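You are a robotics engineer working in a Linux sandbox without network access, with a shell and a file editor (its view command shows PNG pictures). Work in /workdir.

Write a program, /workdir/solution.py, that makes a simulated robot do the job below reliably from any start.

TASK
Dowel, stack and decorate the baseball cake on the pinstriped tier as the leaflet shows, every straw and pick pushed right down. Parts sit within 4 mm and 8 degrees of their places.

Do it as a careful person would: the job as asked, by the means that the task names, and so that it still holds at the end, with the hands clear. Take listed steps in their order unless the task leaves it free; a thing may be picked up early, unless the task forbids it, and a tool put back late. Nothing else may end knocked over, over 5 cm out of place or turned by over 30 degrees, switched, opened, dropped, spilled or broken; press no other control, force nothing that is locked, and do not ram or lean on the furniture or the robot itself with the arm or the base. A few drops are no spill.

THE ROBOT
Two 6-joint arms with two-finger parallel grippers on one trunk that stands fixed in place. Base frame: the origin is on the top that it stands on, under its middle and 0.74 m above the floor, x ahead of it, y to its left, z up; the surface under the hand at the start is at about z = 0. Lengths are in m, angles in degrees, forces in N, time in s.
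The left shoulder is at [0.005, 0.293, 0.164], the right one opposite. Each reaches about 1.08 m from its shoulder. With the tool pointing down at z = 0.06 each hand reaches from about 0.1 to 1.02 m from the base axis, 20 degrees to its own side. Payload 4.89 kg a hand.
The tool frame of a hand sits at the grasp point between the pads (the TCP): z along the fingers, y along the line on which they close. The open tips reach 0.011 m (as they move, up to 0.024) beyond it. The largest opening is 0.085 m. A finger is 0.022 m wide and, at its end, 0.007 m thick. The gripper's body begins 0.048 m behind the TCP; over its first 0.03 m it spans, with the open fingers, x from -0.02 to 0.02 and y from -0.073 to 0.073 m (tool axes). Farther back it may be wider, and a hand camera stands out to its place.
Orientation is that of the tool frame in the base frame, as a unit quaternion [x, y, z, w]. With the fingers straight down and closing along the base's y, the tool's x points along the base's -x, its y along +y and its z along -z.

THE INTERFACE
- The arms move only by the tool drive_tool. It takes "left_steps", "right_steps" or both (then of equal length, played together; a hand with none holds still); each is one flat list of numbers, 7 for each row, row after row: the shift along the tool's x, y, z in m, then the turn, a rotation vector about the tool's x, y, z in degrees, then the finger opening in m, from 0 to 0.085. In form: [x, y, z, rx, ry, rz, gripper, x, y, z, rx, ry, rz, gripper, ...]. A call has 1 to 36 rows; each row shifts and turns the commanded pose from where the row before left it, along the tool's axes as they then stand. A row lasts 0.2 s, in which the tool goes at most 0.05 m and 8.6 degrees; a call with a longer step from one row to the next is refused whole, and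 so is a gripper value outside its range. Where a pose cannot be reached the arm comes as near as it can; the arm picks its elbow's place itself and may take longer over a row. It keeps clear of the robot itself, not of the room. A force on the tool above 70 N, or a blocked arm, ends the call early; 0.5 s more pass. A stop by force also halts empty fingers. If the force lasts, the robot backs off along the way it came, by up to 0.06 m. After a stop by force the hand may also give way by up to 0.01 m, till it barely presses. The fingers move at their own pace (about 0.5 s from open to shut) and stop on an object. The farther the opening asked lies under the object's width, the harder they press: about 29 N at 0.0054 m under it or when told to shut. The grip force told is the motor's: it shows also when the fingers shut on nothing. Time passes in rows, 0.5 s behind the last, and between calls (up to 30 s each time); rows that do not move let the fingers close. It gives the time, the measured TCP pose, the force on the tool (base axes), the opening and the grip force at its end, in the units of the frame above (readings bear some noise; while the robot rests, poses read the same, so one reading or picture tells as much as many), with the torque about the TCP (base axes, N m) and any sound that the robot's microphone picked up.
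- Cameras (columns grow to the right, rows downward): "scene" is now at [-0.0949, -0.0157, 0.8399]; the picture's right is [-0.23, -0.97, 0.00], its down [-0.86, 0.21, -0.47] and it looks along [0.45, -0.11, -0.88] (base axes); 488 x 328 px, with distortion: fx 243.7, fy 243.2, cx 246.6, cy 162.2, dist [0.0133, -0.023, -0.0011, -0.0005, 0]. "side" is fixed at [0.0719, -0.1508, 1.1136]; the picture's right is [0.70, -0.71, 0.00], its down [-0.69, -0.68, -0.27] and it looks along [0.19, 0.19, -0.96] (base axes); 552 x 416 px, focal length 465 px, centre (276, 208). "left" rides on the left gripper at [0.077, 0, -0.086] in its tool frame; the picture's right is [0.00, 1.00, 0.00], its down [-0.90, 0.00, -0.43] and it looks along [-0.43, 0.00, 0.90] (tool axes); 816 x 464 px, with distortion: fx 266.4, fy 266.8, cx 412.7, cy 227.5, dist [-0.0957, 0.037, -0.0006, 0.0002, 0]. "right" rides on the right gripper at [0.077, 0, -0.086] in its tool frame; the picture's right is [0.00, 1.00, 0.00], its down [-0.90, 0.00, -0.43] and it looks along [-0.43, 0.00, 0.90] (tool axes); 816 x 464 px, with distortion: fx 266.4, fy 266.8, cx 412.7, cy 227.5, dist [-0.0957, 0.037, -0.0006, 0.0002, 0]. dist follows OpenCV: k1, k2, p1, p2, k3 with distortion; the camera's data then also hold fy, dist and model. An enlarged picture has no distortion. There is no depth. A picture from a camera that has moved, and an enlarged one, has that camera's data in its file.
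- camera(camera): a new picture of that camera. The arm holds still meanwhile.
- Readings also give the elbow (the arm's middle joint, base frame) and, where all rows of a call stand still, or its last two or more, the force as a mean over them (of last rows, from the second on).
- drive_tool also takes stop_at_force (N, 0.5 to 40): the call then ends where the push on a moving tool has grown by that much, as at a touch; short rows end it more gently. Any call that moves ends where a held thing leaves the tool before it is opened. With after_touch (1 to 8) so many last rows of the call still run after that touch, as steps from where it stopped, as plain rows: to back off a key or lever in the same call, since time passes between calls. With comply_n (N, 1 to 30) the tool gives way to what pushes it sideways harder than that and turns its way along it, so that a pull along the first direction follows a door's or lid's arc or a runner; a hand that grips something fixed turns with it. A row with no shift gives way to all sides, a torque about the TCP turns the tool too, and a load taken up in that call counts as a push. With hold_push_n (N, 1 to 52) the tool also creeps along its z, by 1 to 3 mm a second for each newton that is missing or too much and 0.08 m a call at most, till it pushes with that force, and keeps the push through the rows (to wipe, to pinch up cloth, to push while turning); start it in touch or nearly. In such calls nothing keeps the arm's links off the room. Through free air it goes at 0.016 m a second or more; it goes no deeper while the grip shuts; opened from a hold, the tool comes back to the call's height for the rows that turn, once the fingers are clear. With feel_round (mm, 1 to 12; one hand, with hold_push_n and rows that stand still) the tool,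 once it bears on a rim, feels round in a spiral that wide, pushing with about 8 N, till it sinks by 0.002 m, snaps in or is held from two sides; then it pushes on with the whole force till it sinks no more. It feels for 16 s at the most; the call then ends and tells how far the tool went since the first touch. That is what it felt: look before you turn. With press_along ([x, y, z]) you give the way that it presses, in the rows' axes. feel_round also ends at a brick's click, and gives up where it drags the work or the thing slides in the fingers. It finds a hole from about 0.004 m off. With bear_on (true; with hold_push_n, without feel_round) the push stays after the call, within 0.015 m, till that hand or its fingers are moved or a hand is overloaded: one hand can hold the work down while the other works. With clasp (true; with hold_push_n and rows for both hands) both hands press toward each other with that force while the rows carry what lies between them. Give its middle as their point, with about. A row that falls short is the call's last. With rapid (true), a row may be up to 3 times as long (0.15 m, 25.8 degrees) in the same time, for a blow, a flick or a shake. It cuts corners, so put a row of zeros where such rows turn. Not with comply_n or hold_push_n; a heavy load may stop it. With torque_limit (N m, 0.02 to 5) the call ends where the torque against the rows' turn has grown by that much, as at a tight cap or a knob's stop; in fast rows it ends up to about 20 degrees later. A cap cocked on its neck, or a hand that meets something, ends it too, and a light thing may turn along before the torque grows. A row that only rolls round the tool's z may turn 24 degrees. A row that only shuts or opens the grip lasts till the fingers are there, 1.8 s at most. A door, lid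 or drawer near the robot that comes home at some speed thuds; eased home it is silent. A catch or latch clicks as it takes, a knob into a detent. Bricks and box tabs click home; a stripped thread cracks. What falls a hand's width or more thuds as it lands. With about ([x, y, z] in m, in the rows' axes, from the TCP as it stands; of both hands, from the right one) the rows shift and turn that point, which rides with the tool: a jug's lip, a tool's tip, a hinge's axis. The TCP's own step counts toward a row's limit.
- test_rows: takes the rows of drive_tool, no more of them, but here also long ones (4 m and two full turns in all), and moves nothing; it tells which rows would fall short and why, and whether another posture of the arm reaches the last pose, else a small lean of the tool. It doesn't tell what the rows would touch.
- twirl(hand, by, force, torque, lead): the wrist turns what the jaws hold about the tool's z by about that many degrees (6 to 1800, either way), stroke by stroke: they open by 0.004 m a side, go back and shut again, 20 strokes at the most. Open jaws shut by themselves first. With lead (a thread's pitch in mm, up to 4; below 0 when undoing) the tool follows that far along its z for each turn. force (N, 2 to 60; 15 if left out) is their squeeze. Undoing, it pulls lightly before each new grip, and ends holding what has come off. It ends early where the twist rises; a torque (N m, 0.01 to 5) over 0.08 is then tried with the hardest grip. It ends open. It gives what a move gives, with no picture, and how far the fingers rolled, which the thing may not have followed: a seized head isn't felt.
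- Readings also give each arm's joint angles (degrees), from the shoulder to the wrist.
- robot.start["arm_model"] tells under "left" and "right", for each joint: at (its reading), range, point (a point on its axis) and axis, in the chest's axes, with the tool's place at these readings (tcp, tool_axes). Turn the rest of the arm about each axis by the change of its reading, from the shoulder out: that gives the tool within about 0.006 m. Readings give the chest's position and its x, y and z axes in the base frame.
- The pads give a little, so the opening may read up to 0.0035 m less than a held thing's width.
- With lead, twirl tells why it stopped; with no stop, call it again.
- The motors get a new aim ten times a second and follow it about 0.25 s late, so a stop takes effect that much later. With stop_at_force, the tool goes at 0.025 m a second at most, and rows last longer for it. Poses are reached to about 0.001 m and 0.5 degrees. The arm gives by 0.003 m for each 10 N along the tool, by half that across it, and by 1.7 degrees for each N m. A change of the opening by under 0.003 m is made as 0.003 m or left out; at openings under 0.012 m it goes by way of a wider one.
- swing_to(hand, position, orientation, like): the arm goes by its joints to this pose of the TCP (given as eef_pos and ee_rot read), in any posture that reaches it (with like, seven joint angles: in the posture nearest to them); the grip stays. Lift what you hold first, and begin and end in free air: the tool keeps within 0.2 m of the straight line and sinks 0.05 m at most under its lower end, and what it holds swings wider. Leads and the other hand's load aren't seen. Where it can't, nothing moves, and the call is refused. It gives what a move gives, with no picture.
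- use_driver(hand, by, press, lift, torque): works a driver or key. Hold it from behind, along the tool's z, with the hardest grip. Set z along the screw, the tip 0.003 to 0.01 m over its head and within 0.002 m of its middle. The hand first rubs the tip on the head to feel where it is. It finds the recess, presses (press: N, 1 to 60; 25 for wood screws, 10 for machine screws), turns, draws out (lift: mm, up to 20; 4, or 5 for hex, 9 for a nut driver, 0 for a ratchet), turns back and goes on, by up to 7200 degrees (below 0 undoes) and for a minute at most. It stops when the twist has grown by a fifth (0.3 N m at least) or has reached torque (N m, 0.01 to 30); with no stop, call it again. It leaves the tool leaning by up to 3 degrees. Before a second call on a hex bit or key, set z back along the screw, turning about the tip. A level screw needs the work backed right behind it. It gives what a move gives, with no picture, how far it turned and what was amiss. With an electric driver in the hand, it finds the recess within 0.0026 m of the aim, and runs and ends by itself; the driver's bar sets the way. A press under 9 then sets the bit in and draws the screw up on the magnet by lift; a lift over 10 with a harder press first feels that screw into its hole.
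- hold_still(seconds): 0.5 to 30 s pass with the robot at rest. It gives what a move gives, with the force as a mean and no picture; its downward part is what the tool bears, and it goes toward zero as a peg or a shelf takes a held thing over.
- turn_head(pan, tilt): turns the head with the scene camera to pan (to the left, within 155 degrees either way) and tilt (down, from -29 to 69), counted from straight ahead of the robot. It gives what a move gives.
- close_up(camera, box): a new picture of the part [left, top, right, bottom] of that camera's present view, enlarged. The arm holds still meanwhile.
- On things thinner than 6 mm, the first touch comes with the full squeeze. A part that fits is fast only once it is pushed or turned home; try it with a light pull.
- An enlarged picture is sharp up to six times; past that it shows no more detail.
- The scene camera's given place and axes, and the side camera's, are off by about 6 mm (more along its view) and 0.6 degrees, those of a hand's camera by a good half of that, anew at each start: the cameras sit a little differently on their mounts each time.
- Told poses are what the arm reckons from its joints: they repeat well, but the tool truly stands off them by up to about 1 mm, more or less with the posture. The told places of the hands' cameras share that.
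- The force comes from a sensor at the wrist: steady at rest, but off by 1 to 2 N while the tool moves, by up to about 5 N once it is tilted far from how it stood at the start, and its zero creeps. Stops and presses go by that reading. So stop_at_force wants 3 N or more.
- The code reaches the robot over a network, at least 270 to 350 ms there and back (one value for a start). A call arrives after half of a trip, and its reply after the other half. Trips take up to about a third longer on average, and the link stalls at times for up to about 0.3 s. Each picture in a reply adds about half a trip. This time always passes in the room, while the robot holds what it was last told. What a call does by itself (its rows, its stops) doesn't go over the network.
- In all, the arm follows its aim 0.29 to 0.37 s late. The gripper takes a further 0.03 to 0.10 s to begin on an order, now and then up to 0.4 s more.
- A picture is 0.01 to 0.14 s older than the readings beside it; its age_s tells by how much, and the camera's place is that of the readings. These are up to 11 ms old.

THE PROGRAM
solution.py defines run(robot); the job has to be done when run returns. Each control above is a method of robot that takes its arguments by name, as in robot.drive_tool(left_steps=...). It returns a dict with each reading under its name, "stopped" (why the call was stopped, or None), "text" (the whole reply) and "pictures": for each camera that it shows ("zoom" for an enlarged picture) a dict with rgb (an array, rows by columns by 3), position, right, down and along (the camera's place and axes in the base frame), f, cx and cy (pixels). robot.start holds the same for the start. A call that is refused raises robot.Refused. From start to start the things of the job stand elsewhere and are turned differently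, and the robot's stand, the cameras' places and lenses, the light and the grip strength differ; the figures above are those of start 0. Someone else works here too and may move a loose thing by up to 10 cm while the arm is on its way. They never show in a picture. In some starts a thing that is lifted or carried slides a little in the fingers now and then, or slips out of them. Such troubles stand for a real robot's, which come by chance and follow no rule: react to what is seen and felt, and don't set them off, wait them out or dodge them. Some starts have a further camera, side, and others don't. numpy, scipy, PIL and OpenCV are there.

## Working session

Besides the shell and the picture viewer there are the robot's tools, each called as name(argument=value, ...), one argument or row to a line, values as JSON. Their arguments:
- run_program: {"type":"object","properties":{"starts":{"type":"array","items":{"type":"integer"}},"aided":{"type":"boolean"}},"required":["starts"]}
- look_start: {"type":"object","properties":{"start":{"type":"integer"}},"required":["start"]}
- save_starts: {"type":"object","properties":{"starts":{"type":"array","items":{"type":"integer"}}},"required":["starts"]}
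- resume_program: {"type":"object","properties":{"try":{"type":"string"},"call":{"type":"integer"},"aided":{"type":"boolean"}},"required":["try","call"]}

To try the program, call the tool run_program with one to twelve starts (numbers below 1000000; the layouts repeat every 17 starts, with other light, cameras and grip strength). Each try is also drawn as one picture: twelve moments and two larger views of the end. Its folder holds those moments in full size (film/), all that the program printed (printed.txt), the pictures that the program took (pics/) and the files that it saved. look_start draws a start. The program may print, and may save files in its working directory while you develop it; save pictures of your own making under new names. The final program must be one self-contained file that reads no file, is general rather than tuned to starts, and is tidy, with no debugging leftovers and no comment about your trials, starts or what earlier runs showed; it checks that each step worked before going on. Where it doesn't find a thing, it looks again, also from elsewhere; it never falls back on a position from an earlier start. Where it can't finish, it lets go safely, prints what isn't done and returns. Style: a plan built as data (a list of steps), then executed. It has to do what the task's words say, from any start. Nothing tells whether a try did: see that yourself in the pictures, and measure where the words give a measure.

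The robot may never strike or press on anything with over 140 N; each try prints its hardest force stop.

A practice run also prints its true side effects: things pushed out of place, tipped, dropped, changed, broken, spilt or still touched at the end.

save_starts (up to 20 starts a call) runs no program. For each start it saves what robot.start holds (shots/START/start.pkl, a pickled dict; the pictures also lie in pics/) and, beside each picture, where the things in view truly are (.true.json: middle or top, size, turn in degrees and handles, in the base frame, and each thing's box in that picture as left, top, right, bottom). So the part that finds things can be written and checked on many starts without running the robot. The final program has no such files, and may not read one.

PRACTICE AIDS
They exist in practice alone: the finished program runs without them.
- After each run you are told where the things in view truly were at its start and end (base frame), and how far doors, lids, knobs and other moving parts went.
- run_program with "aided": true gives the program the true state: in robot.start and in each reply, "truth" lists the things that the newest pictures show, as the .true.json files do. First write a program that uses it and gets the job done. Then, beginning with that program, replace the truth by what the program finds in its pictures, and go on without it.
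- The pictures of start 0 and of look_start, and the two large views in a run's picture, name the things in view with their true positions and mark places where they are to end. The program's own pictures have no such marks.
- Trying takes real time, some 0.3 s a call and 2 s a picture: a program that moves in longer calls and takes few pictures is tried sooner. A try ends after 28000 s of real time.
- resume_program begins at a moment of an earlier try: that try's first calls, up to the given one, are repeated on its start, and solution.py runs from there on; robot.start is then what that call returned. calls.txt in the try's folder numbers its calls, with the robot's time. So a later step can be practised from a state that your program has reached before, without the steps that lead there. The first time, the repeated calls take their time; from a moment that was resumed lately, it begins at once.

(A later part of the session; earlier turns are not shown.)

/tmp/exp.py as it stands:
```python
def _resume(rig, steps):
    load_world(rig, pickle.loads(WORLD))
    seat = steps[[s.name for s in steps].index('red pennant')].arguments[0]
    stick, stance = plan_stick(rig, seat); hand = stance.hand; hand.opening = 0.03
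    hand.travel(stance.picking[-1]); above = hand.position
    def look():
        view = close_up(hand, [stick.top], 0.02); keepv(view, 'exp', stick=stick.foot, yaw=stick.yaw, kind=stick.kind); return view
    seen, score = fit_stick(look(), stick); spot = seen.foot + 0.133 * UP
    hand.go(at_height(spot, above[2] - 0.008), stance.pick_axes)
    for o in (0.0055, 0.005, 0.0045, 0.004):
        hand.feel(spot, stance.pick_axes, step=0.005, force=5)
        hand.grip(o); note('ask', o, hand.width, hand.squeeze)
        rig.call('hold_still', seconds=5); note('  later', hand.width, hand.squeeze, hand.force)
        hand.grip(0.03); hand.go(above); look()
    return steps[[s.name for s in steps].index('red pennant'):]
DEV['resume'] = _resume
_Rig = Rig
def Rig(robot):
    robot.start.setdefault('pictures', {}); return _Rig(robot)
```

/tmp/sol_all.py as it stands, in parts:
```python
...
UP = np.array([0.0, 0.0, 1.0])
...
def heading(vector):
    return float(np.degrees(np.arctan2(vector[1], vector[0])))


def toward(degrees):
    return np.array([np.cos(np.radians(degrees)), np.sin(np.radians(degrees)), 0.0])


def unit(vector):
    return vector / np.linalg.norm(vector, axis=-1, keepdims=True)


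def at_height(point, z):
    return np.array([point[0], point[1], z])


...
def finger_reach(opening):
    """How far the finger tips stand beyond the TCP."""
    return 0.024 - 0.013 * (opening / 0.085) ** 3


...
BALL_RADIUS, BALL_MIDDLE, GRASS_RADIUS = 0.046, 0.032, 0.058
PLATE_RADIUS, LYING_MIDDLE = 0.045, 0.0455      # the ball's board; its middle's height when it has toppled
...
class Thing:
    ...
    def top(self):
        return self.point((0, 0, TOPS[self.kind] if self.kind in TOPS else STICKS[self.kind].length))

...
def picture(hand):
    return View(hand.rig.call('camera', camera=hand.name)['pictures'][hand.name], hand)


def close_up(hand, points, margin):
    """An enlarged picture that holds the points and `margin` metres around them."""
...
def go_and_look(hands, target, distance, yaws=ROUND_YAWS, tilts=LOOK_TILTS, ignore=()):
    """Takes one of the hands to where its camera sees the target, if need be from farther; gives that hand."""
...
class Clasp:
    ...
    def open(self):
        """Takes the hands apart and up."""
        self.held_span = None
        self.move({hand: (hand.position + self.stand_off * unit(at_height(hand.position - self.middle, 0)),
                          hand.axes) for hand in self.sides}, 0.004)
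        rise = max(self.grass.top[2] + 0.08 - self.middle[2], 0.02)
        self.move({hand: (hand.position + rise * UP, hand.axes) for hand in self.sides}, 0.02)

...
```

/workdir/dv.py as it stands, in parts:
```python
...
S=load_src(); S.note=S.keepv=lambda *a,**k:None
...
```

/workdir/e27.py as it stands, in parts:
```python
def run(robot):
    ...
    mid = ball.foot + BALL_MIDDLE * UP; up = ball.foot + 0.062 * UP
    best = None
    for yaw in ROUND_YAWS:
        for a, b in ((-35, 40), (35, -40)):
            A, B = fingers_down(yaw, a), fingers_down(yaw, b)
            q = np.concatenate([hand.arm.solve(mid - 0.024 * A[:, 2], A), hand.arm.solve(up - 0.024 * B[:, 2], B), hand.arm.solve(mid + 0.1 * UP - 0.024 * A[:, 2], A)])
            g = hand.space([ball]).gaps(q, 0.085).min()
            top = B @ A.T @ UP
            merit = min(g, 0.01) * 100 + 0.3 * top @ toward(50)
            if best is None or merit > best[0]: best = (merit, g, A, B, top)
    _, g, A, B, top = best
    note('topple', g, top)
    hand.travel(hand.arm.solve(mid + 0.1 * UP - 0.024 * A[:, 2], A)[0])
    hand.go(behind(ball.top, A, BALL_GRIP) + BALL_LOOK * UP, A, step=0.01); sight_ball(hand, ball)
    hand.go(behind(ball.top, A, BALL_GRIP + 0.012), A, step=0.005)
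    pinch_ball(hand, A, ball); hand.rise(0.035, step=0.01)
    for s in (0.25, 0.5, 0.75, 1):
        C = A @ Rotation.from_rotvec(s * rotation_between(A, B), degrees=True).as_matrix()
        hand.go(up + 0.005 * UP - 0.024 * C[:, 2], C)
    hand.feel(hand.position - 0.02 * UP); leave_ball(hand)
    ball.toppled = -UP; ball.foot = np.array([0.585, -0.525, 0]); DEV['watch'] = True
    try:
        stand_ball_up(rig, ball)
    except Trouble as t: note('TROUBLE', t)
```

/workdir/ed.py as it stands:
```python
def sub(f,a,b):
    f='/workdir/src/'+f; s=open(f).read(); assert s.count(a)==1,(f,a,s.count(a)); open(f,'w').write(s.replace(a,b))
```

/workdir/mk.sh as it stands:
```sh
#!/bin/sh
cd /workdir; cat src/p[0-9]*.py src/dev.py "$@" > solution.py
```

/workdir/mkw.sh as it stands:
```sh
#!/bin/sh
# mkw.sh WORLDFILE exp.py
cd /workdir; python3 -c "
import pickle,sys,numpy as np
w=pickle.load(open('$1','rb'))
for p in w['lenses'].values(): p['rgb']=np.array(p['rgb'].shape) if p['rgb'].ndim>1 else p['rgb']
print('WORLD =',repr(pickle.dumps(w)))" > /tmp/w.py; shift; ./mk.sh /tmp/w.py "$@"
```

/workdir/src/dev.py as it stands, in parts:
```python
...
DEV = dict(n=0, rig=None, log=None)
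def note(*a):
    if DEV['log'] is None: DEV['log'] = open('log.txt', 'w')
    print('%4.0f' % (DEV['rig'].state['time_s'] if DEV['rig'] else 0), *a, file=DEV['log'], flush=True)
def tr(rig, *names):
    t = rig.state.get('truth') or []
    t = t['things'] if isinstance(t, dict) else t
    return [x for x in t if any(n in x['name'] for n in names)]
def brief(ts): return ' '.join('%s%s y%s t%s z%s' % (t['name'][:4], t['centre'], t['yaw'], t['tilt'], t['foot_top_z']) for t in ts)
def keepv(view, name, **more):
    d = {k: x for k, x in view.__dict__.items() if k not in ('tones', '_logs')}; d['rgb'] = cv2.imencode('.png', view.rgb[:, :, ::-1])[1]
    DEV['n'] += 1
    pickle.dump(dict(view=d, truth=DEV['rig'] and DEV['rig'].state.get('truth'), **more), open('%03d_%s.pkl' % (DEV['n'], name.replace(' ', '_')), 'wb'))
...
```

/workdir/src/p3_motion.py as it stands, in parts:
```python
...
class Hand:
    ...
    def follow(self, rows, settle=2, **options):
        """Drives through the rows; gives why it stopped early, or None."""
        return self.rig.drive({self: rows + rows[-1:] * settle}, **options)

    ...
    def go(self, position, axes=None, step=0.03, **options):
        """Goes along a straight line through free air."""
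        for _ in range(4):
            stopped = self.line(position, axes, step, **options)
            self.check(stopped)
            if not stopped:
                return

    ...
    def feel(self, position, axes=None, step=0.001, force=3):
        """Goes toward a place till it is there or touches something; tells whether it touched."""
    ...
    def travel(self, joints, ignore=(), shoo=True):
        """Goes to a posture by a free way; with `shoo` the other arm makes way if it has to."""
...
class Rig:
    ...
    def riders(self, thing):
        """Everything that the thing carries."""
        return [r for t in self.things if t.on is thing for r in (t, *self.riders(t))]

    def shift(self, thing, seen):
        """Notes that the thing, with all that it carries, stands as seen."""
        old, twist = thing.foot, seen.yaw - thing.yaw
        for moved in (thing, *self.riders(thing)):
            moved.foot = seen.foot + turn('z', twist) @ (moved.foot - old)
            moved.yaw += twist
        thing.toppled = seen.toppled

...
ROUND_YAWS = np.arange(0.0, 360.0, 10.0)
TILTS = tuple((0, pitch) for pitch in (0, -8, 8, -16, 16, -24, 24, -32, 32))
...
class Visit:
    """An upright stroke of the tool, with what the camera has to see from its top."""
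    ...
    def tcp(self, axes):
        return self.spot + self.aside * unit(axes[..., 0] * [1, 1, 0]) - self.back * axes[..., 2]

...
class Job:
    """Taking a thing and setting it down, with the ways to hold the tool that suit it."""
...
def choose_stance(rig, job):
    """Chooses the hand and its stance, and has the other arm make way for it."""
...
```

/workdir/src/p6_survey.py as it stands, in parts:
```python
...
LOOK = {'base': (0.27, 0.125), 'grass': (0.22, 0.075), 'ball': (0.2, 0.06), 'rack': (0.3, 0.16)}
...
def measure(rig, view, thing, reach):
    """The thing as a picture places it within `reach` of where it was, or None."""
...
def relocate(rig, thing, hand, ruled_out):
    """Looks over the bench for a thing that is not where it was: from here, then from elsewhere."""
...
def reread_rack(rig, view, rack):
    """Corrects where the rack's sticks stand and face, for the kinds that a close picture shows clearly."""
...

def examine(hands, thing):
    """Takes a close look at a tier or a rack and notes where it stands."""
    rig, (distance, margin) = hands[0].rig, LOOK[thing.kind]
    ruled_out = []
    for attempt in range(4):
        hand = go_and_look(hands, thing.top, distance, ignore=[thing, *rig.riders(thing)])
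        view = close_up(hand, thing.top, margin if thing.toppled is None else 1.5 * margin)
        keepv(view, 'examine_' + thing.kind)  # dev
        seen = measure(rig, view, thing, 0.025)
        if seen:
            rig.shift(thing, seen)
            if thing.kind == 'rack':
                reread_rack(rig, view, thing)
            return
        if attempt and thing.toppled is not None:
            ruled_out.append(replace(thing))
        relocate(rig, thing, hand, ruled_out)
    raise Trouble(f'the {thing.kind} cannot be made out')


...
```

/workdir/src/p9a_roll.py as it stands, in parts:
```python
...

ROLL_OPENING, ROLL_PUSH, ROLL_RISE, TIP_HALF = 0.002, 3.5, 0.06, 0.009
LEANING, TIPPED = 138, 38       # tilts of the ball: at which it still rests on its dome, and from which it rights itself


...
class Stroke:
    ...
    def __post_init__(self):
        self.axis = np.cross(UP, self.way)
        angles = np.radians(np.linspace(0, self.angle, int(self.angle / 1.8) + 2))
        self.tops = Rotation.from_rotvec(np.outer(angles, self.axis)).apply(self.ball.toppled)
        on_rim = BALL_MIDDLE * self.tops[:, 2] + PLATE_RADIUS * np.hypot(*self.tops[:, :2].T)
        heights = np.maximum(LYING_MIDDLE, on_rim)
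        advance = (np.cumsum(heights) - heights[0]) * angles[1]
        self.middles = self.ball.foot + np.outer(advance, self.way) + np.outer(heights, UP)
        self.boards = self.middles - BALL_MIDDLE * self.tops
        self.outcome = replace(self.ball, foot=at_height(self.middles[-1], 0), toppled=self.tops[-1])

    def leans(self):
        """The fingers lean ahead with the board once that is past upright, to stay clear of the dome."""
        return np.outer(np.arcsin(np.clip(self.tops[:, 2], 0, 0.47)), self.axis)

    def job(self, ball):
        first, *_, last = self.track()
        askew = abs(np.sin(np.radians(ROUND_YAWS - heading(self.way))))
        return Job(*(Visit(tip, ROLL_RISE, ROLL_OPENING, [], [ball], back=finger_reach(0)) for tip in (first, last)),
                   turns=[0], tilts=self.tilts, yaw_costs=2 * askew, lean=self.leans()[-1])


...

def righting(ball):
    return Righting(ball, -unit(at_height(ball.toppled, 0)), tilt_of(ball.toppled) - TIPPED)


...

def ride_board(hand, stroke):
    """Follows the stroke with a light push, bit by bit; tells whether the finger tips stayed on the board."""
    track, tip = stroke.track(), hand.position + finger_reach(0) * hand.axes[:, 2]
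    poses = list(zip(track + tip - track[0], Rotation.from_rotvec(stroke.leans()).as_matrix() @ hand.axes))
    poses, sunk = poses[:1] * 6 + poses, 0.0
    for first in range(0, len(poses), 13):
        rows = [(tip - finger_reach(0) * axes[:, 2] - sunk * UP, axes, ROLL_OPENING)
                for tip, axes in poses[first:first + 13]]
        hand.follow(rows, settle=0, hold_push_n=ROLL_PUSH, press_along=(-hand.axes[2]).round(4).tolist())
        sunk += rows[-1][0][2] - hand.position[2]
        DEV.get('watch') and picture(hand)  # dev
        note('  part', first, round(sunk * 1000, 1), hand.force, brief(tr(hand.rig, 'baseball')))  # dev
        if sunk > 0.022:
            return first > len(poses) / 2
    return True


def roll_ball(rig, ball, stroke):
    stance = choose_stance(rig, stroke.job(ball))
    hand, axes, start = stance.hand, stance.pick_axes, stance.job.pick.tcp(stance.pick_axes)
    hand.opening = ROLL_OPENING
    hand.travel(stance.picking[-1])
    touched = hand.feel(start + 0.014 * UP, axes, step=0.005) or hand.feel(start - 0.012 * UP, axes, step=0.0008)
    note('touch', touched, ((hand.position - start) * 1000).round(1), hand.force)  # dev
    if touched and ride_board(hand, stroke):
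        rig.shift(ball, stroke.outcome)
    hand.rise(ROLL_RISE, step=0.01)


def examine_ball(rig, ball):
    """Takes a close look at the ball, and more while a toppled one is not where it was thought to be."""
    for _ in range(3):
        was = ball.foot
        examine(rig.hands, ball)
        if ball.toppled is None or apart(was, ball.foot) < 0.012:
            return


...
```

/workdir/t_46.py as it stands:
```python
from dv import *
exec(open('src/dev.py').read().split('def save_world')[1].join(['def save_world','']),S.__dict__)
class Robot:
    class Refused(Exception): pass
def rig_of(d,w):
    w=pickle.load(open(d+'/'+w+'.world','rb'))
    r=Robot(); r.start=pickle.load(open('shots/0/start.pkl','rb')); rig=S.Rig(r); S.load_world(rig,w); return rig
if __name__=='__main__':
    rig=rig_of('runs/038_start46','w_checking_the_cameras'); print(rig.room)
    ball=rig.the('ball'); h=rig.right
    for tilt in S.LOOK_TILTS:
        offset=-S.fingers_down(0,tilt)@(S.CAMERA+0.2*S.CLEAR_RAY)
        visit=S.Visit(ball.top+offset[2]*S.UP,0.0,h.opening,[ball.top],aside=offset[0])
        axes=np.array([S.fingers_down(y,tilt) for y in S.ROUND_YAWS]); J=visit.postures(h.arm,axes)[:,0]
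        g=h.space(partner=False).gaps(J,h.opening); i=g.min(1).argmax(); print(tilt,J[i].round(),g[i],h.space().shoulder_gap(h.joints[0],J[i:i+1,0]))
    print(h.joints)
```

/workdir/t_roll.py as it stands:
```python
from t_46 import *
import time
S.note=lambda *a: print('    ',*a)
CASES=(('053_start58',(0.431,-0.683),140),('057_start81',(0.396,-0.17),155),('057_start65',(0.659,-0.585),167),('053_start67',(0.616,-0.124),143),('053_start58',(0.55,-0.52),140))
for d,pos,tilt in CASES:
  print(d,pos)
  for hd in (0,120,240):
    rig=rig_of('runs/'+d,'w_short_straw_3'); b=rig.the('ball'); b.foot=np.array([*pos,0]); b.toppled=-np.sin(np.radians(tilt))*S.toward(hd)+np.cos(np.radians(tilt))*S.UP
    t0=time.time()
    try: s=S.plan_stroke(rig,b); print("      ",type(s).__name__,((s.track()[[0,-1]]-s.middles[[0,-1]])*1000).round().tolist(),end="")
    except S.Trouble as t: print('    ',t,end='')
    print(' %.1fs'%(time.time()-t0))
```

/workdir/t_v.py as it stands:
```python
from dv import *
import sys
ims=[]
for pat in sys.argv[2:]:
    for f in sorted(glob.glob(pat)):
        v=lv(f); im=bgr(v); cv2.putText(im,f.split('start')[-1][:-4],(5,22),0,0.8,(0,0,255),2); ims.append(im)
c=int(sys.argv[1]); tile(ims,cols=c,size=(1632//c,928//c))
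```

```bash
cd /workdir; cut -c1-200 runs/065_start58/log.txt | head -80
```

```text
 594 topple 0.007086993679404258 [0.9077 0.3304 0.2588]
 604 ball [-0.5  0.6  0. ]
 622 pinch [  0.5  -0.3 -27.7] 0.0804 15.8
 648 measure ball 0.25 [-16.   0.]
 648 lying 0.18 0.3 [ 0.5465 -0.5567  0.0455] [-0.9627  0.2319 -0.1397]
 653 measure ball 0.25 [ 22. -18.]
 653 lying 0.3 0.38 [ 0.5335 -0.5506  0.0455] [ 0.7845  0.5951 -0.1743]
 658 measure ball 0.22 [-18.  20.]
 658 lying 0.3 0.38 [ 0.534  -0.551   0.0455] [ 0.8328  0.5112 -0.2125]
 658 ball [ 0.534 -0.551  0.   ] (102, -148) base[0.536, -0.547, 0.045] y-15.0 t100 z[-0.016, 0.106]
 658 strokes [(70, 94), (137, 100)] [ 0.4772 -0.4027  0.032 ]
 658 stance right 0.2 0
 673 touch True [0.4 0.2 0.7] [-0.1  0.   0.7]
 677   part 0 -9.5 [-0.4 -2.1  7.5] base[0.538, -0.545, 0.042] y-6.0 t103 z[-0.02, 0.104]
 681   part 13 -17.8 [-0.1  0.4  5.5] base[0.542, -0.534, 0.041] y28.0 t116 z[-0.019, 0.1]
 685   part 26 -16.9 [0.1 0.1 0.8] base[0.548, -0.524, 0.041] y40.0 t130 z[-0.027, 0.108]
 690   part 39 -7.6 [ 0.4 -0.2 -0.1] base[0.582, -0.503, 0.039] y32.0 t168 z[-0.012, 0.091]
 693   part 52 2.0 [ 0.2 -0.3  0.2] base[0.585, -0.504, 0.039] y33.0 t168 z[-0.012, 0.09]
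 699 measure ball 0.16 [ 8. 16.]
 699 lying 0.44 0.02 [ 0.5861 -0.5023  0.0455] [-0.1711 -0.1295 -0.9767]
 704 measure ball 0.09 [-18. -24.]
 704 lying 0.55 0.0 [ 0.5868 -0.5011  0.0455] [-0.1865 -0.0958 -0.9778]
 704 ball [ 0.5868 -0.5011  0.    ] (168, 27) base[0.585, -0.504, 0.039] y33.0 t168 z[-0.012, 0.09]
 704 strokes [(148, 47), (132, 100)] [ 0.4792 -0.3974  0.032 ]
 704 stance right 0.3 0
 722 touch True [ 0.1  0.2 -0.1] [0.3 0.2 0.1]
 725   part 0 1.4 [ 0.9 -0.7  3.7] base[0.58, -0.501, 0.038] y32.0 t166 z[-0.015, 0.091]
 729   part 13 4.2 [ 0.6  0.  -0.5] base[0.569, -0.498, 0.039] y32.0 t154 z[-0.02, 0.098]
 732   part 26 10.0 [0.4 0.1 1.1] base[0.566, -0.495, 0.04] y32.0 t148 z[-0.023, 0.102]
 739 measure ball 0.04 [-22. -12.]
 739 lying 0.67 0.0 [ 0.5786 -0.5     0.0455] [ 0.2757 -0.0019 -0.9613]
 744 measure ball -0.24 [-24. -24.]
 744 lying 0.73 0.0 [ 0.5744 -0.5035  0.0455] [ 0.1269 -0.1564 -0.9795]
 744 ball [ 0.5744 -0.5035  0.    ] (168, 129) base[0.575, -0.505, 0.039] y31.0 t167 z[-0.011, 0.089]
 744 strokes [(129, 30), (129, 100)] [ 0.488 -0.397  0.032]
 744 stance right 0.1 0
 760 touch True [-0.7 -0.2 -0.1] [0.3 0.1 1.5]
 763   part 0 1.4 [0.4 0.2 2.5] base[0.571, -0.5, 0.038] y31.0 t158 z[-0.018, 0.095]
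 767   part 13 2.3 [ 0.4 -0.4  0.2] base[0.563, -0.492, 0.04] y33.0 t141 z[-0.025, 0.105]
 773 measure ball 0.3 [ 20. -12.]
 773 lying 0.52 0.01 [ 0.5616 -0.4878  0.0455] [ 0.4245 -0.4436 -0.7893]
 773 ball [ 0.5616 -0.4878  0.    ] (142, 134) base[0.563, -0.491, 0.04] y33.0 t141 z[-0.025, 0.105]
 773 strokes [(134, 104)] [ 0.4812 -0.4038  0.032 ]
 773 stance right 0.9 0
 792 touch True [ 0.7 -0.1  0.4] [ 0.3  0.  -0.1]
 796   part 0 3.7 [ 1.1 -0.1  2.4] base[0.56, -0.488, 0.04] y34.0 t134 z[-0.027, 0.106]
 800   part 13 3.2 [0.3 0.4 3.4] base[0.549, -0.476, 0.042] y38.0 t111 z[-0.024, 0.107]
 804   part 26 3.3 [0.4 0.6 1.6] base[0.537, -0.463, 0.045] y42.0 t88 z[-0.011, 0.102]
 809   part 39 13.9 [-1.  -0.2  0.6] base[0.563, -0.502, 0.04] y34.0 t148 z[-0.027, 0.107]
 813   part 52 21.0 [-2.8 -0.5  5.1] base[0.561, -0.502, 0.04] y34.0 t147 z[-0.028, 0.109]
 820 measure ball 0.06 [-4. 20.]
 820 lying 0.16 -0.07 [ 0.2483 -0.337   0.0455] [-0.972  -0.2344 -0.0145]
 820 lying 0.19 -0.04 [ 0.1678 -0.3527  0.0455] [-0.5236  0.3682 -0.7683]
 820 lying 0.21 0.07 [ 0.3775 -0.0751  0.0455] [ 0.3872  0.4859 -0.7836]
```

```bash
cd /workdir; python3 t_v.py 2 'runs/06[345]_start58/*relocate.pkl' 'runs/062_start58/00*relocate.pkl'
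```

```text
(no output)
```

View /workdir/v/a.png

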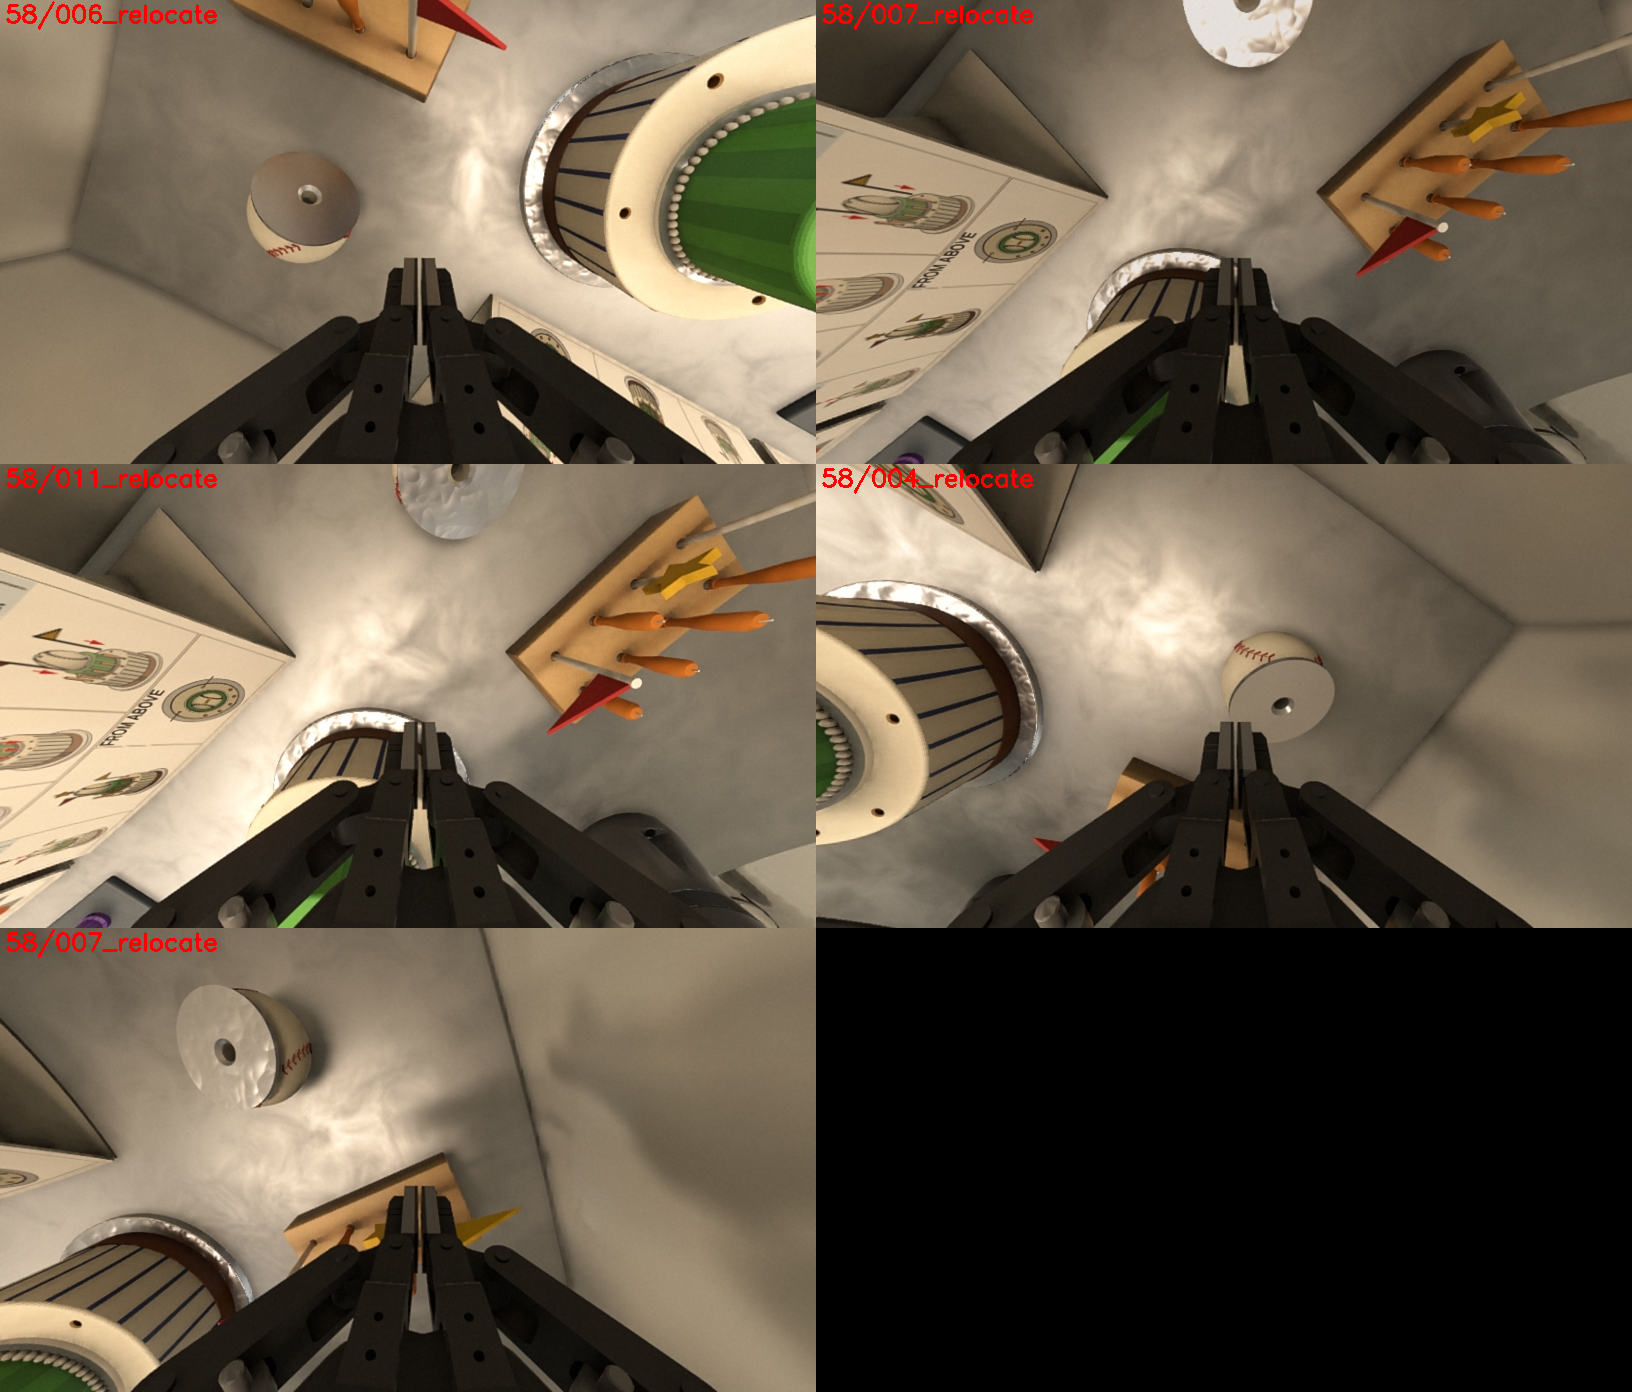

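```bash
cd /workdir; cat > /tmp/ed1.py <<'E'
from ed import sub
s=open('src/p9a_roll.py').read()
a=s.index('def ride_board'); b=s.index('def examine_ball')
s=s[:a]+'''def ride_board(hand, stroke):
    """Follows the stroke with a light push, and a firmer one for the tipping, while the board stays under the fingers."""
    track, tip = stroke.track(), hand.position + finger_reach(0) * hand.axes[:, 2]
    turned = Rotation.from_rotvec(stroke.leans()).as_matrix() @ hand.axes
    places = track + tip - track[0] - finger_reach(0) * turned[:, :, 2]
    rolling = np.count_nonzero(stroke.tops[:, 2] < np.cos(np.radians(TIPPING)))
    for part, push in zip((slice(rolling), slice(rolling, None)), ROLL_PUSHES):
        rows = [(place, axes, ROLL_OPENING) for place, axes in zip(places[part], turned[part])]
        if rows:
            hand.follow(rows[:1] * 4 + rows, settle=0, hold_push_n=push, bear_on=True,
                        press_along=(-hand.axes[2]).round(4).tolist())
            sunk = rows[-1][0][2] - hand.position[2]
            places = places - sunk * UP
            DEV.get('watch') and picture(hand)  # dev
            note('  part', len(rows), round(sunk * 1000, 1), hand.force, brief(tr(hand.rig, 'baseball')))  # dev
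            if sunk > 0.015:
                return


def roll_ball(rig, ball, stroke):
    stance = choose_stance(rig, stroke.job(ball))
    hand, axes, start = stance.hand, stance.pick_axes, stance.job.pick.tcp(stance.pick_axes)
    hand.opening = ROLL_OPENING
    hand.travel(stance.picking[-1])
    touched = hand.feel(start + 0.014 * UP, axes, step=0.005) or hand.feel(start - 0.012 * UP, axes, step=0.0008)
    note('touch', touched, ((hand.position - start) * 1000).round(1), hand.force)  # dev
    if touched:
        ride_board(hand, stroke)
    hand.go(at_height(hand.position, start[2] + ROLL_RISE), step=0.01)
    at_rest = replace(ball, foot=ball.foot + 0.05 * at_height(ball.toppled, 0))
    for guess in (stroke.outcome, at_rest):
        rig.shift(ball, guess)
        if inspect(rig.hands, ball)[0]:
            return


'''+s[b:]
s=s.replace('''ROLL_OPENING, ROLL_PUSH, ROLL_RISE, TIP_HALF = 0.002, 3.5, 0.06, 0.009
LEANING, TIPPED = 138, 38       # tilts of the ball: at which it still rests on its dome, and from which it rights itself
''','''ROLL_OPENING, ROLL_PUSHES, ROLL_RISE, TIP_HALF = 0.002, (4.0, 6.5), 0.06, 0.009
# Tilts of the ball: it still rests on its dome; its board's rim nears the bench; it rights itself.
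LEANING, TIPPING, TIPPED = 138, 100, 38
''').replace('int(self.angle / 1.8) + 2','int(self.angle / 2.1) + 2')
open('src/p9a_roll.py','w').write(s)
sub('p6_survey.py','''def examine(hands, thing):
    """Takes a close look at a tier or a rack and notes where it stands."""
    rig, (distance, margin) = hands[0].rig, LOOK[thing.kind]
    ruled_out = []
    for attempt in range(4):
        hand = go_and_look(hands, thing.top, distance, ignore=[thing, *rig.riders(thing)])
        view = close_up(hand, thing.top, margin if thing.toppled is None else 1.5 * margin)
        keepv(view, 'examine_' + thing.kind)  # dev
        seen = measure(rig, view, thing, 0.025)
        if seen:
            rig.shift(thing, seen)
            if thing.kind == 'rack':
                reread_rack(rig, view, thing)
            return
        if attempt and thing.toppled is not None:
            ruled_out.append(replace(thing))
        relocate(rig, thing, hand, ruled_out)
''','''def inspect(hands, thing):
    """Takes a close look at a tier or a rack and notes where it stands; gives whether it was there, and the hand."""
    rig, (distance, margin) = hands[0].rig, LOOK[thing.kind]
    hand = go_and_look(hands, thing.top, distance, ignore=[thing, *rig.riders(thing)])
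    view = close_up(hand, thing.top, margin if thing.toppled is None else 1.5 * margin)
    keepv(view, 'examine_' + thing.kind)  # dev
    seen = measure(rig, view, thing, 0.025)
    if seen:
        rig.shift(thing, seen)
        if thing.kind == 'rack':
            reread_rack(rig, view, thing)
    return bool(seen), hand


def examine(hands, thing):
    """Inspects a tier or a rack, and looks for it elsewhere if it has gone."""
    ruled_out = []
    for attempt in range(4):
        there, hand = inspect(hands, thing)
        if there:
            return
        if attempt and thing.toppled is not None:
            ruled_out.append(replace(thing))
        relocate(hand.rig, thing, hand, ruled_out)
''')
E
python3 /tmp/ed1.py; python3 t_roll.py | tail -5; ./mkw.sh runs/053_start58/w_short_straw_3.world e27.py
```

```text
       Rocking [[21.0, 0.0, 32.0], [15.0, 15.0, 32.0]] 1.8s
     strokes [(120, 102)] [ 0.493 -0.421  0.032]
       Righting [[7.0, -12.0, 53.0], [-28.0, 48.0, 2.0]] 0.3s
     strokes [(98, 69), (135, 100)] [ 0.462 -0.386  0.032]
       Rocking [[-10.0, -18.0, 32.0], [-15.0, 15.0, 32.0]] 2.5s
```

resume_program(
  try="053_start58",
  call=232,
  aided=true,
)

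```text
start 58: the program crashed; ended at 828 s after 74 calls; force stops 0; side effects: tier ball is still touched; picture: runs/066_start58/film.png
truly, at the start (base frame, m): pinstriped tier middle [0.352, -0.223, 0.054], turned -90.0 degrees; grass tier middle [0.442, 0.009, 0.031], turned -87.0 degrees; baseball tier middle [0.517, -0.555, 0.039], turned -144.0 degrees; long dowel straw middle [0.238, -0.054, 0.067], turned 86.0 degrees; long dowel straw middle [0.291, 0.034, 0.067], turned 86.0 degrees; long dowel straw middle [0.288, -0.011, 0.067], turned 86.0 degrees; long dowel straw middle [0.284, -0.057, 0.067], turned 86.0 degrees; short dowel straw middle [0.249, 0.084, 0.049], turned 86.0 degrees; short dowel straw middle [0.245, 0.038, 0.049], turned 86.0 degrees; short dowel straw middle [0.242, -0.008, 0.049], turned 86.0 degrees; centre rod middle [0.295, 0.08, 0.099], turned 86.0 degrees; bat candle middle [0.331, -0.486, 0.063], turned 95.0 degrees; bat candle middle [0.335, -0.532, 0.063], turned 95.0 degrees; bat candle middle [0.339, -0.578, 0.063], turned 95.0 degrees; bat candle middle [0.343, -0.624, 0.063], turned 95.0 degrees; bat candle middle [0.381, -0.528, 0.063], turned 95.0 degrees
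truly, at the end (base frame, m): pinstriped tier middle [0.352, -0.223, 0.054], turned -90.0 degrees; grass tier middle [0.352, -0.222, 0.138], turned -91.0 degrees; baseball tier middle [0.581, -0.502, 0.039], turned 43.0 degrees; short dowel straw middle [0.383, -0.223, 0.14], turned 123.0 degrees; centre rod middle [0.351, -0.223, 0.106], turned 66.0 degrees; bat candle middle [0.331, -0.486, 0.063], turned 95.0 degrees; bat candle middle [0.335, -0.532, 0.063], turned 95.0 degrees; bat candle middle [0.339, -0.578, 0.063], turned 95.0 degrees; bat candle middle [0.343, -0.624, 0.063], turned 95.0 degrees; bat candle middle [0.381, -0.528, 0.063], turned 95.0 degrees; pennant middle [0.375, -0.454, 0.072], turned 95.0 degrees; pennant middle [0.392, -0.648, 0.072], turned -85.0 degrees; star topper middle [0.385, -0.574, 0.061], turned -85.0 degrees; topper holder middle [0.36, -0.553, 0.02], turned -85.0 degrees; cake leaflet middle [0.632, -0.07, 0.133], turned -90.0 degrees
Traceback (most recent call last):
  File "solution.py", line 2901, in run
    stand_ball_up(rig, ball)
    ~~~~~~~~~~~~~^^^^^^^^^^^
  File "solution.py", line 2658, in stand_ball_up
    roll_ball(rig, ball, plan_stroke(rig, ball))
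    ~~~~~~~~~^^^^^^^^^^^^^^^^^^^^^^^^^^^^^^^^^^^
  File "solution.py", line 2633, in roll_ball
    ride_board(hand, stroke)
    ~~~~~~~~~~^^^^^^^^^^^^^^
  File "solution.py", line 2615, in ride_board
    hand.follow(rows[:1] * 4 + rows, settle=0, hold_push_n=push, bear_on=True,
    ~~~~~~~~~~~^^^^^^^^^^^^^^^^^^^^^^^^^^^^^^^^^^^^^^^^^^^^^^^^^^^^^^^^^^^^^^^
  File "solution.py", line 520, in follow
    return self.rig.drive({self: rows + rows[-1:] * settle}, **options)
           ~~~~~~~~~~~~~~^^^^^^^^^^^^^^^^^^^^^^^^^^^^^^^^^^^^^^^^^^^^^^
  File "solution.py", line 645, in drive
    stopped = self.call('drive_tool', **chunk, **options)['stopped']
              ~~~~~~~~~^^^^^^^^^^^^^^^^^^^^^^^^^^^^^^^^^^
  File "solution.py", line 630, in call
    assert self.state['time_s'] < DEV.get('limit', 2400), 'time limit'  # dev
           ^^^^^^^^^^^^^^^^^^^^^^^^^^^^^^^^^^^^^^^^^^^^^
AssertionError: time limit
```

```bash
cd /workdir; cut -c1-200 runs/066_start58/log.txt | head -80
```

```text
 594 topple 0.007086993679404258 [0.9077 0.3304 0.2588]
 604 ball [0.  0.4 0. ]
 622 pinch [  0.3  -0.4 -25.3] 0.0804 16.2
 647 measure ball 0.27 [-20.  16.]
 647 lying 0.19 0.32 [ 0.5396 -0.5423  0.0455] [ 0.956   0.2903 -0.043 ]
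 653 measure ball 0.21 [-22. -18.]
 653 lying 0.37 0.35 [ 0.5398 -0.5421  0.0455] [ 0.8434  0.4015 -0.357 ]
 653 ball [ 0.5398 -0.5421  0.    ] (111, -155) base[0.543, -0.539, 0.044] y-6.0 t108 z[-0.021, 0.108]
 653 strokes [(66, 84), (130, 100)] [ 0.494 -0.395  0.032]
 653 stance right 0.3 0
 662 touch True [-0.1 -0.  17.2] [ 0.4  0.  -0.2]
 674   part 42 21.6 [0.  0.1 0.2] base[0.578, -0.507, 0.039] y41.0 t168 z[-0.012, 0.091]
 680 measure ball 0.03 [-18.  12.]
 680 lying 0.59 0.0 [ 0.5783 -0.5043  0.0455] [ 0.2205 -0.0148 -0.9753]
 685 measure ball 0.0 [-24. -24.]
 685 lying 0.67 0.0 [ 0.5765 -0.507   0.0455] [ 0.1486 -0.1341 -0.9798]
 685 ball [ 0.5765 -0.507   0.    ] (168, 138) base[0.578, -0.506, 0.039] y41.0 t168 z[-0.012, 0.09]
 685 strokes [(117, 31), (123, 100)] [ 0.504  -0.3901  0.032 ]
 685 stance right 0.2 0
 701 touch True [ 0.6 -0.3  1.3] [0.5 0.  0.2]
 706   part 16 7.3 [ 0.4 -0.1  0.6] base[0.576, -0.495, 0.039] y42.0 t154 z[-0.02, 0.099]
 712 measure ball 0.03 [-12. -24.]
 712 lying 0.69 0.04 [ 0.5755 -0.493   0.0455] [ 0.2145 -0.3612 -0.9075]
 718 measure ball 0.04 [-22. -14.]
 718 lying 0.64 0.08 [ 0.5759 -0.4927  0.0455] [ 0.2162 -0.3705 -0.9033]
 718 ball [ 0.5759 -0.4927  0.    ] (155, 120) base[0.576, -0.495, 0.04] y42.0 t154 z[-0.02, 0.099]
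 718 strokes [(120, 117)] [ 0.5123 -0.3837  0.032 ]
 718 stance right 0.5 0
 736 touch True [ 0.2  0.4 -0. ] [0.2 0.1 0.5]
 743   part 27 26.8 [ 0.3 -0.4  0. ] base[0.572, -0.487, 0.04] y40.0 t141 z[-0.025, 0.105]
 750 measure ball 0.02 [0. 4.]
 753 measure ball 0.26 [-16.   8.]
 753 lying 0.55 -0.01 [ 0.5711 -0.485   0.0455] [ 0.3201 -0.5161 -0.7945]
 758 measure ball 0.24 [  0. -18.]
 758 lying 0.5 0.07 [ 0.5704 -0.485   0.0455] [ 0.3236 -0.522  -0.7892]
 758 ball [ 0.5704 -0.485   0.    ] (142, 122) base[0.572, -0.487, 0.04] y40.0 t141 z[-0.025, 0.105]
 758 strokes [(122, 104)] [ 0.5092 -0.3862  0.032 ]
 758 stance right 0.1 0
 773 touch True [ 0.  -0.2  0.1] [ 0.1 -0.1  0.3]
 779   part 21 2.9 [-0.2  0.3  3.9] base[0.558, -0.464, 0.043] y34.0 t103 z[-0.019, 0.105]
 788   part 30 32.9 [-0.7  0.   0.8] base[0.59, -0.517, 0.039] y42.0 t167 z[-0.011, 0.089]
 796 measure ball 0.05 [-24.  -2.]
 799 measure ball 0.27 [ 10. -14.]
 799 lying 0.38 0.02 [ 0.5923 -0.5178  0.0455] [-0.1155  0.2284 -0.9667]
 805 measure ball 0.26 [ 4. -6.]
 805 lying 0.39 0.02 [ 0.592  -0.5169  0.0455] [-0.1332  0.2509 -0.9588]
 805 ball [ 0.592  -0.5169  0.    ] (163, -62) base[0.59, -0.517, 0.039] y42.0 t167 z[-0.011, 0.089]
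 805 strokes [(129, 58), (133, 100)] [ 0.4863 -0.398   0.032 ]
 805 stance right 0.2 0
 820 touch True [0.3 0.2 0.8] [ 0.2 -0.2  0.2]
```

```bash
cd /workdir; grep -h pushed runs/05*/log.txt | head -5; cat > /tmp/ed1.py <<'E'
from ed import sub
s=open('src/p9a_roll.py').read()
a=s.index('ROLL_OPENING, ROLL_PUSHES'); b=s.index('def righting(ball)')
s=s[:a]+'''ROLL_OPENING, ROLL_PUSHES, ROLL_RISE, TIP_HALF = 0.002, (4.0, 6.0), 0.06, 0.012
# Tilts of the ball: it still rests on its dome; its board's rim nears the bench; it rights itself.
LEANING, TIPPING, TIPPED = 140, 100, 32


def tilt_of(top):
    return np.degrees(np.arccos(top[2]))


@dataclass
class Stroke:
    """The shut finger tips rest on the toppled ball and roll it one way."""
    ball: Thing
    way: np.ndarray
    angle: float

    def __post_init__(self):
        self.axis = np.cross(UP, self.way)
        self.angles = np.radians(np.linspace(0, self.angle, int(self.angle / 2.3) + 2))
        self.tops = Rotation.from_rotvec(np.outer(self.angles, self.axis)).apply(self.ball.toppled)
        on_rim = BALL_MIDDLE * self.tops[:, 2] + PLATE_RADIUS * np.hypot(*self.tops[:, :2].T)
        heights = np.maximum(LYING_MIDDLE, on_rim)
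        advance = (np.cumsum(heights) - heights[0]) * self.angles[1]
        self.middles = self.ball.foot + np.outer(advance, self.way) + np.outer(heights, UP)
        self.outcome = replace(self.ball, foot=at_height(self.middles[-1], 0), toppled=self.tops[-1])

    def job(self, ball):
        tips, leans = self.track()
        askew = abs(np.sin(np.radians(ROUND_YAWS - heading(self.way))))
        return Job(*(Visit(tip, ROLL_RISE, ROLL_OPENING, [], [ball], back=finger_reach(0)) for tip in tips[[0, -1]]),
                   turns=[0], tilts=self.tilts, yaw_costs=3 * askew, lean=leans[-1])


class Rocking(Stroke):
    """Rolls the ball by the middle of its board, which stays uppermost."""
    tilts = TILTS + ((0, -40), (0, 40))

    def track(self):
        """Where the middle of the finger tips goes, and how the tool turns meanwhile."""
        clearance = 0.75 * TIP_HALF * np.tan(np.arccos(-self.tops[:, 2]))
        return self.middles - BALL_MIDDLE * self.tops + np.outer(clearance, UP), np.zeros_like(self.tops)


class Righting(Stroke):
    """Rolls the ball by its dome, from right behind its board, onto the board's rim and over that."""
    tilts = ((0, 0), (0, 7), (0, -7), (12, 0), (-12, 0), (22, 0), (-22, 0))

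    def __post_init__(self):
        super().__post_init__()
        self.outcome = replace(self.ball, foot=self.outcome.foot + 0.022 * self.way, toppled=None)

    def track(self):
        """The finger tips' leading edge stays on one spot of the dome, so they lean ahead once that is past the top."""
        rim = PLATE_RADIUS * self.ball.toppled[2] - (BALL_MIDDLE - 0.005) * self.ball.toppled @ self.way
        slopes = np.arcsin((rim - 0.006) / BALL_RADIUS) + self.angles
        leans = np.outer(np.clip(slopes, 0, np.radians(28)), self.axis)
        spots = self.middles + Rotation.from_rotvec(np.outer(slopes, self.axis)).apply(BALL_RADIUS * UP)
        return spots - Rotation.from_rotvec(leans).apply(TIP_HALF * self.way), leans - leans[0]


'''+s[b:]
open('src/p9a_roll.py','w').write(s)
sub('p9a_roll.py','''    track, tip = stroke.track(), hand.position + finger_reach(0) * hand.axes[:, 2]
    turned = Rotation.from_rotvec(stroke.leans()).as_matrix() @ hand.axes
''','''    (track, leans), tip = stroke.track(), hand.position + finger_reach(0) * hand.axes[:, 2]
    turned = Rotation.from_rotvec(leans).as_matrix() @ hand.axes
''')
sub('p9a_roll.py','def ride_board','def ride_ball')
sub('p9a_roll.py','while the board stays under the fingers','while the ball stays under the fingers')
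sub('p9a_roll.py','''    touched = hand.feel(start + 0.014 * UP, axes, step=0.005) or hand.feel(start - 0.012 * UP, axes, step=0.0008)
    note('touch', touched, ((hand.position - start) * 1000).round(1), hand.force)  # dev
    if touched:
        ride_board(hand, stroke)
    hand.go(at_height(hand.position, start[2] + ROLL_RISE), step=0.01)
''','''    touched = hand.feel(start + 0.018 * UP, axes, step=0.005) or hand.feel(start - 0.012 * UP, axes, step=0.0008)
    note('touch', touched, ((hand.position - start) * 1000).round(1), hand.force)  # dev
    if touched:
        ride_ball(hand, stroke)
    hand.go(hand.position - 0.015 * hand.axes[:, 2], step=0.004)
    hand.go(at_height(hand.position, start[2] + ROLL_RISE), step=0.01)
''')
E
python3 /tmp/ed1.py; cat > /tmp/t.py <<'E'
import sys; sys.path.insert(0,'/workdir')
from dv import *
for t in (141,154,108):
  b=S.Thing('ball',np.zeros(3),toppled=np.array([-np.sin(np.radians(t)),0,np.cos(np.radians(t))]))
  r=S.righting(b); T,L=r.track(); print((np.c_[T[:,::2],r.middles[:,::2],L[:,1]/17.45,np.arccos(r.tops[:,2])/17.45]*1000).round()[::5], r.outcome.foot)
E
python3 /tmp/t.py; sed -i 's/s.track()\[\[0,-1\]\]/s.track()[0][[0,-1]]/' t_roll.py; python3 t_roll.py | tail -5
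python3 - <<'E'
s=open('/workdir/e27.py').read()
s=s.replace("top @ toward(50)","top @ toward(-55)").replace("np.array([0.585, -0.525, 0])","at_height(mid + 0.06 * unit(at_height(top, 0)), 0)")
open('/workdir/e28.py','w').write(s)
E
```

```text
 992 pushed 0.018437565170400114 [-2.   0.4 -0.2] [ 0.2897 -0.3443  0.0276]
 362 pushed 0.08563616862762374 [-5.1  4.9  1.2] [ 0.2765 -0.4055  0.029 ]
 979 pushed 0.01861201030164246 [-7.1  6.7  3. ] [ 0.2889 -0.3446  0.0281]
 378 pushed 0.04632443368858903 [-1.4  6.2  0.2] [ 0.2866 -0.3502  0.0279]
 802 pushed 0.08943397516380538 [-1.1  9.1  1. ] [ 0.3188 -0.4352  0.029 ]
[[-36.  85.   0.  46.   0. 141.]
 [-19.  89.   9.  46.   0. 130.]
 [ -1.  91.  18.  46.   0. 118.]
 [ 17.  92.  27.  46.   3. 107.]
 [ 36.  93.  36.  46.  14.  96.]
 [ 54.  95.  45.  48.  25.  84.]
 [ 72.  95.  55.  52.  28.  73.]
 [ 90.  91.  66.  55.  28.  62.]
 [106.  84.  77.  55.  28.  50.]
 [120.  74.  88.  53.  28.  39.]] [0.116 0.    0.   ]
[[-47.  76.   0.  46.   0. 154.]
 [-31.  82.   9.  46.   0. 143.]
 [-14.  87.  18.  46.   0. 131.]
 [  3.  90.  27.  46.   0. 120.]
 [ 21.  91.  36.  46.   0. 109.]
 [ 39.  93.  45.  46.   8.  98.]
 [ 58.  94.  54.  47.  19.  86.]
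 [ 76.  97.  64.  52.  28.  75.]
 [ 94.  95.  74.  55.  28.  64.]
 [111.  89.  85.  55.  28.  52.]
 [127.  79.  96.  54.  28.  41.]] [0.126 0.    0.   ]
[[ -6.  93.   0.  46.   0. 108.]
 [ 12.  93.   9.  46.  11.  97.]
 [ 30.  93.  18.  47.  21.  86.]
 [ 47.  92.  28.  52.  21.  74.]
 [ 64.  89.  38.  55.  21.  63.]
 [ 79.  82.  49.  55.  21.  52.]
 [ 93.  72.  59.  54.  21.  41.]] [0.09 0.   0.  ]
       Rocking [[21.0, 0.0, 32.0], [18.0, 10.0, 32.0]] 1.1s
     strokes [(120, 108)] [ 0.492 -0.42   0.032]
       Righting [[18.0, -30.0, 40.0], [-17.0, 30.0, 15.0]] 0.3s
     strokes [(-120, 108)] [ 0.492 -0.62   0.032]
       Righting [[18.0, 30.0, 40.0], [-17.0, -30.0, 15.0]] 0.6s
```

```bash
cd /workdir; sed -i 's/+ 230/+ 260/' e27.py; ./mkw.sh runs/053_start58/w_short_straw_3.world e27.py
```

```text
(no output)
```

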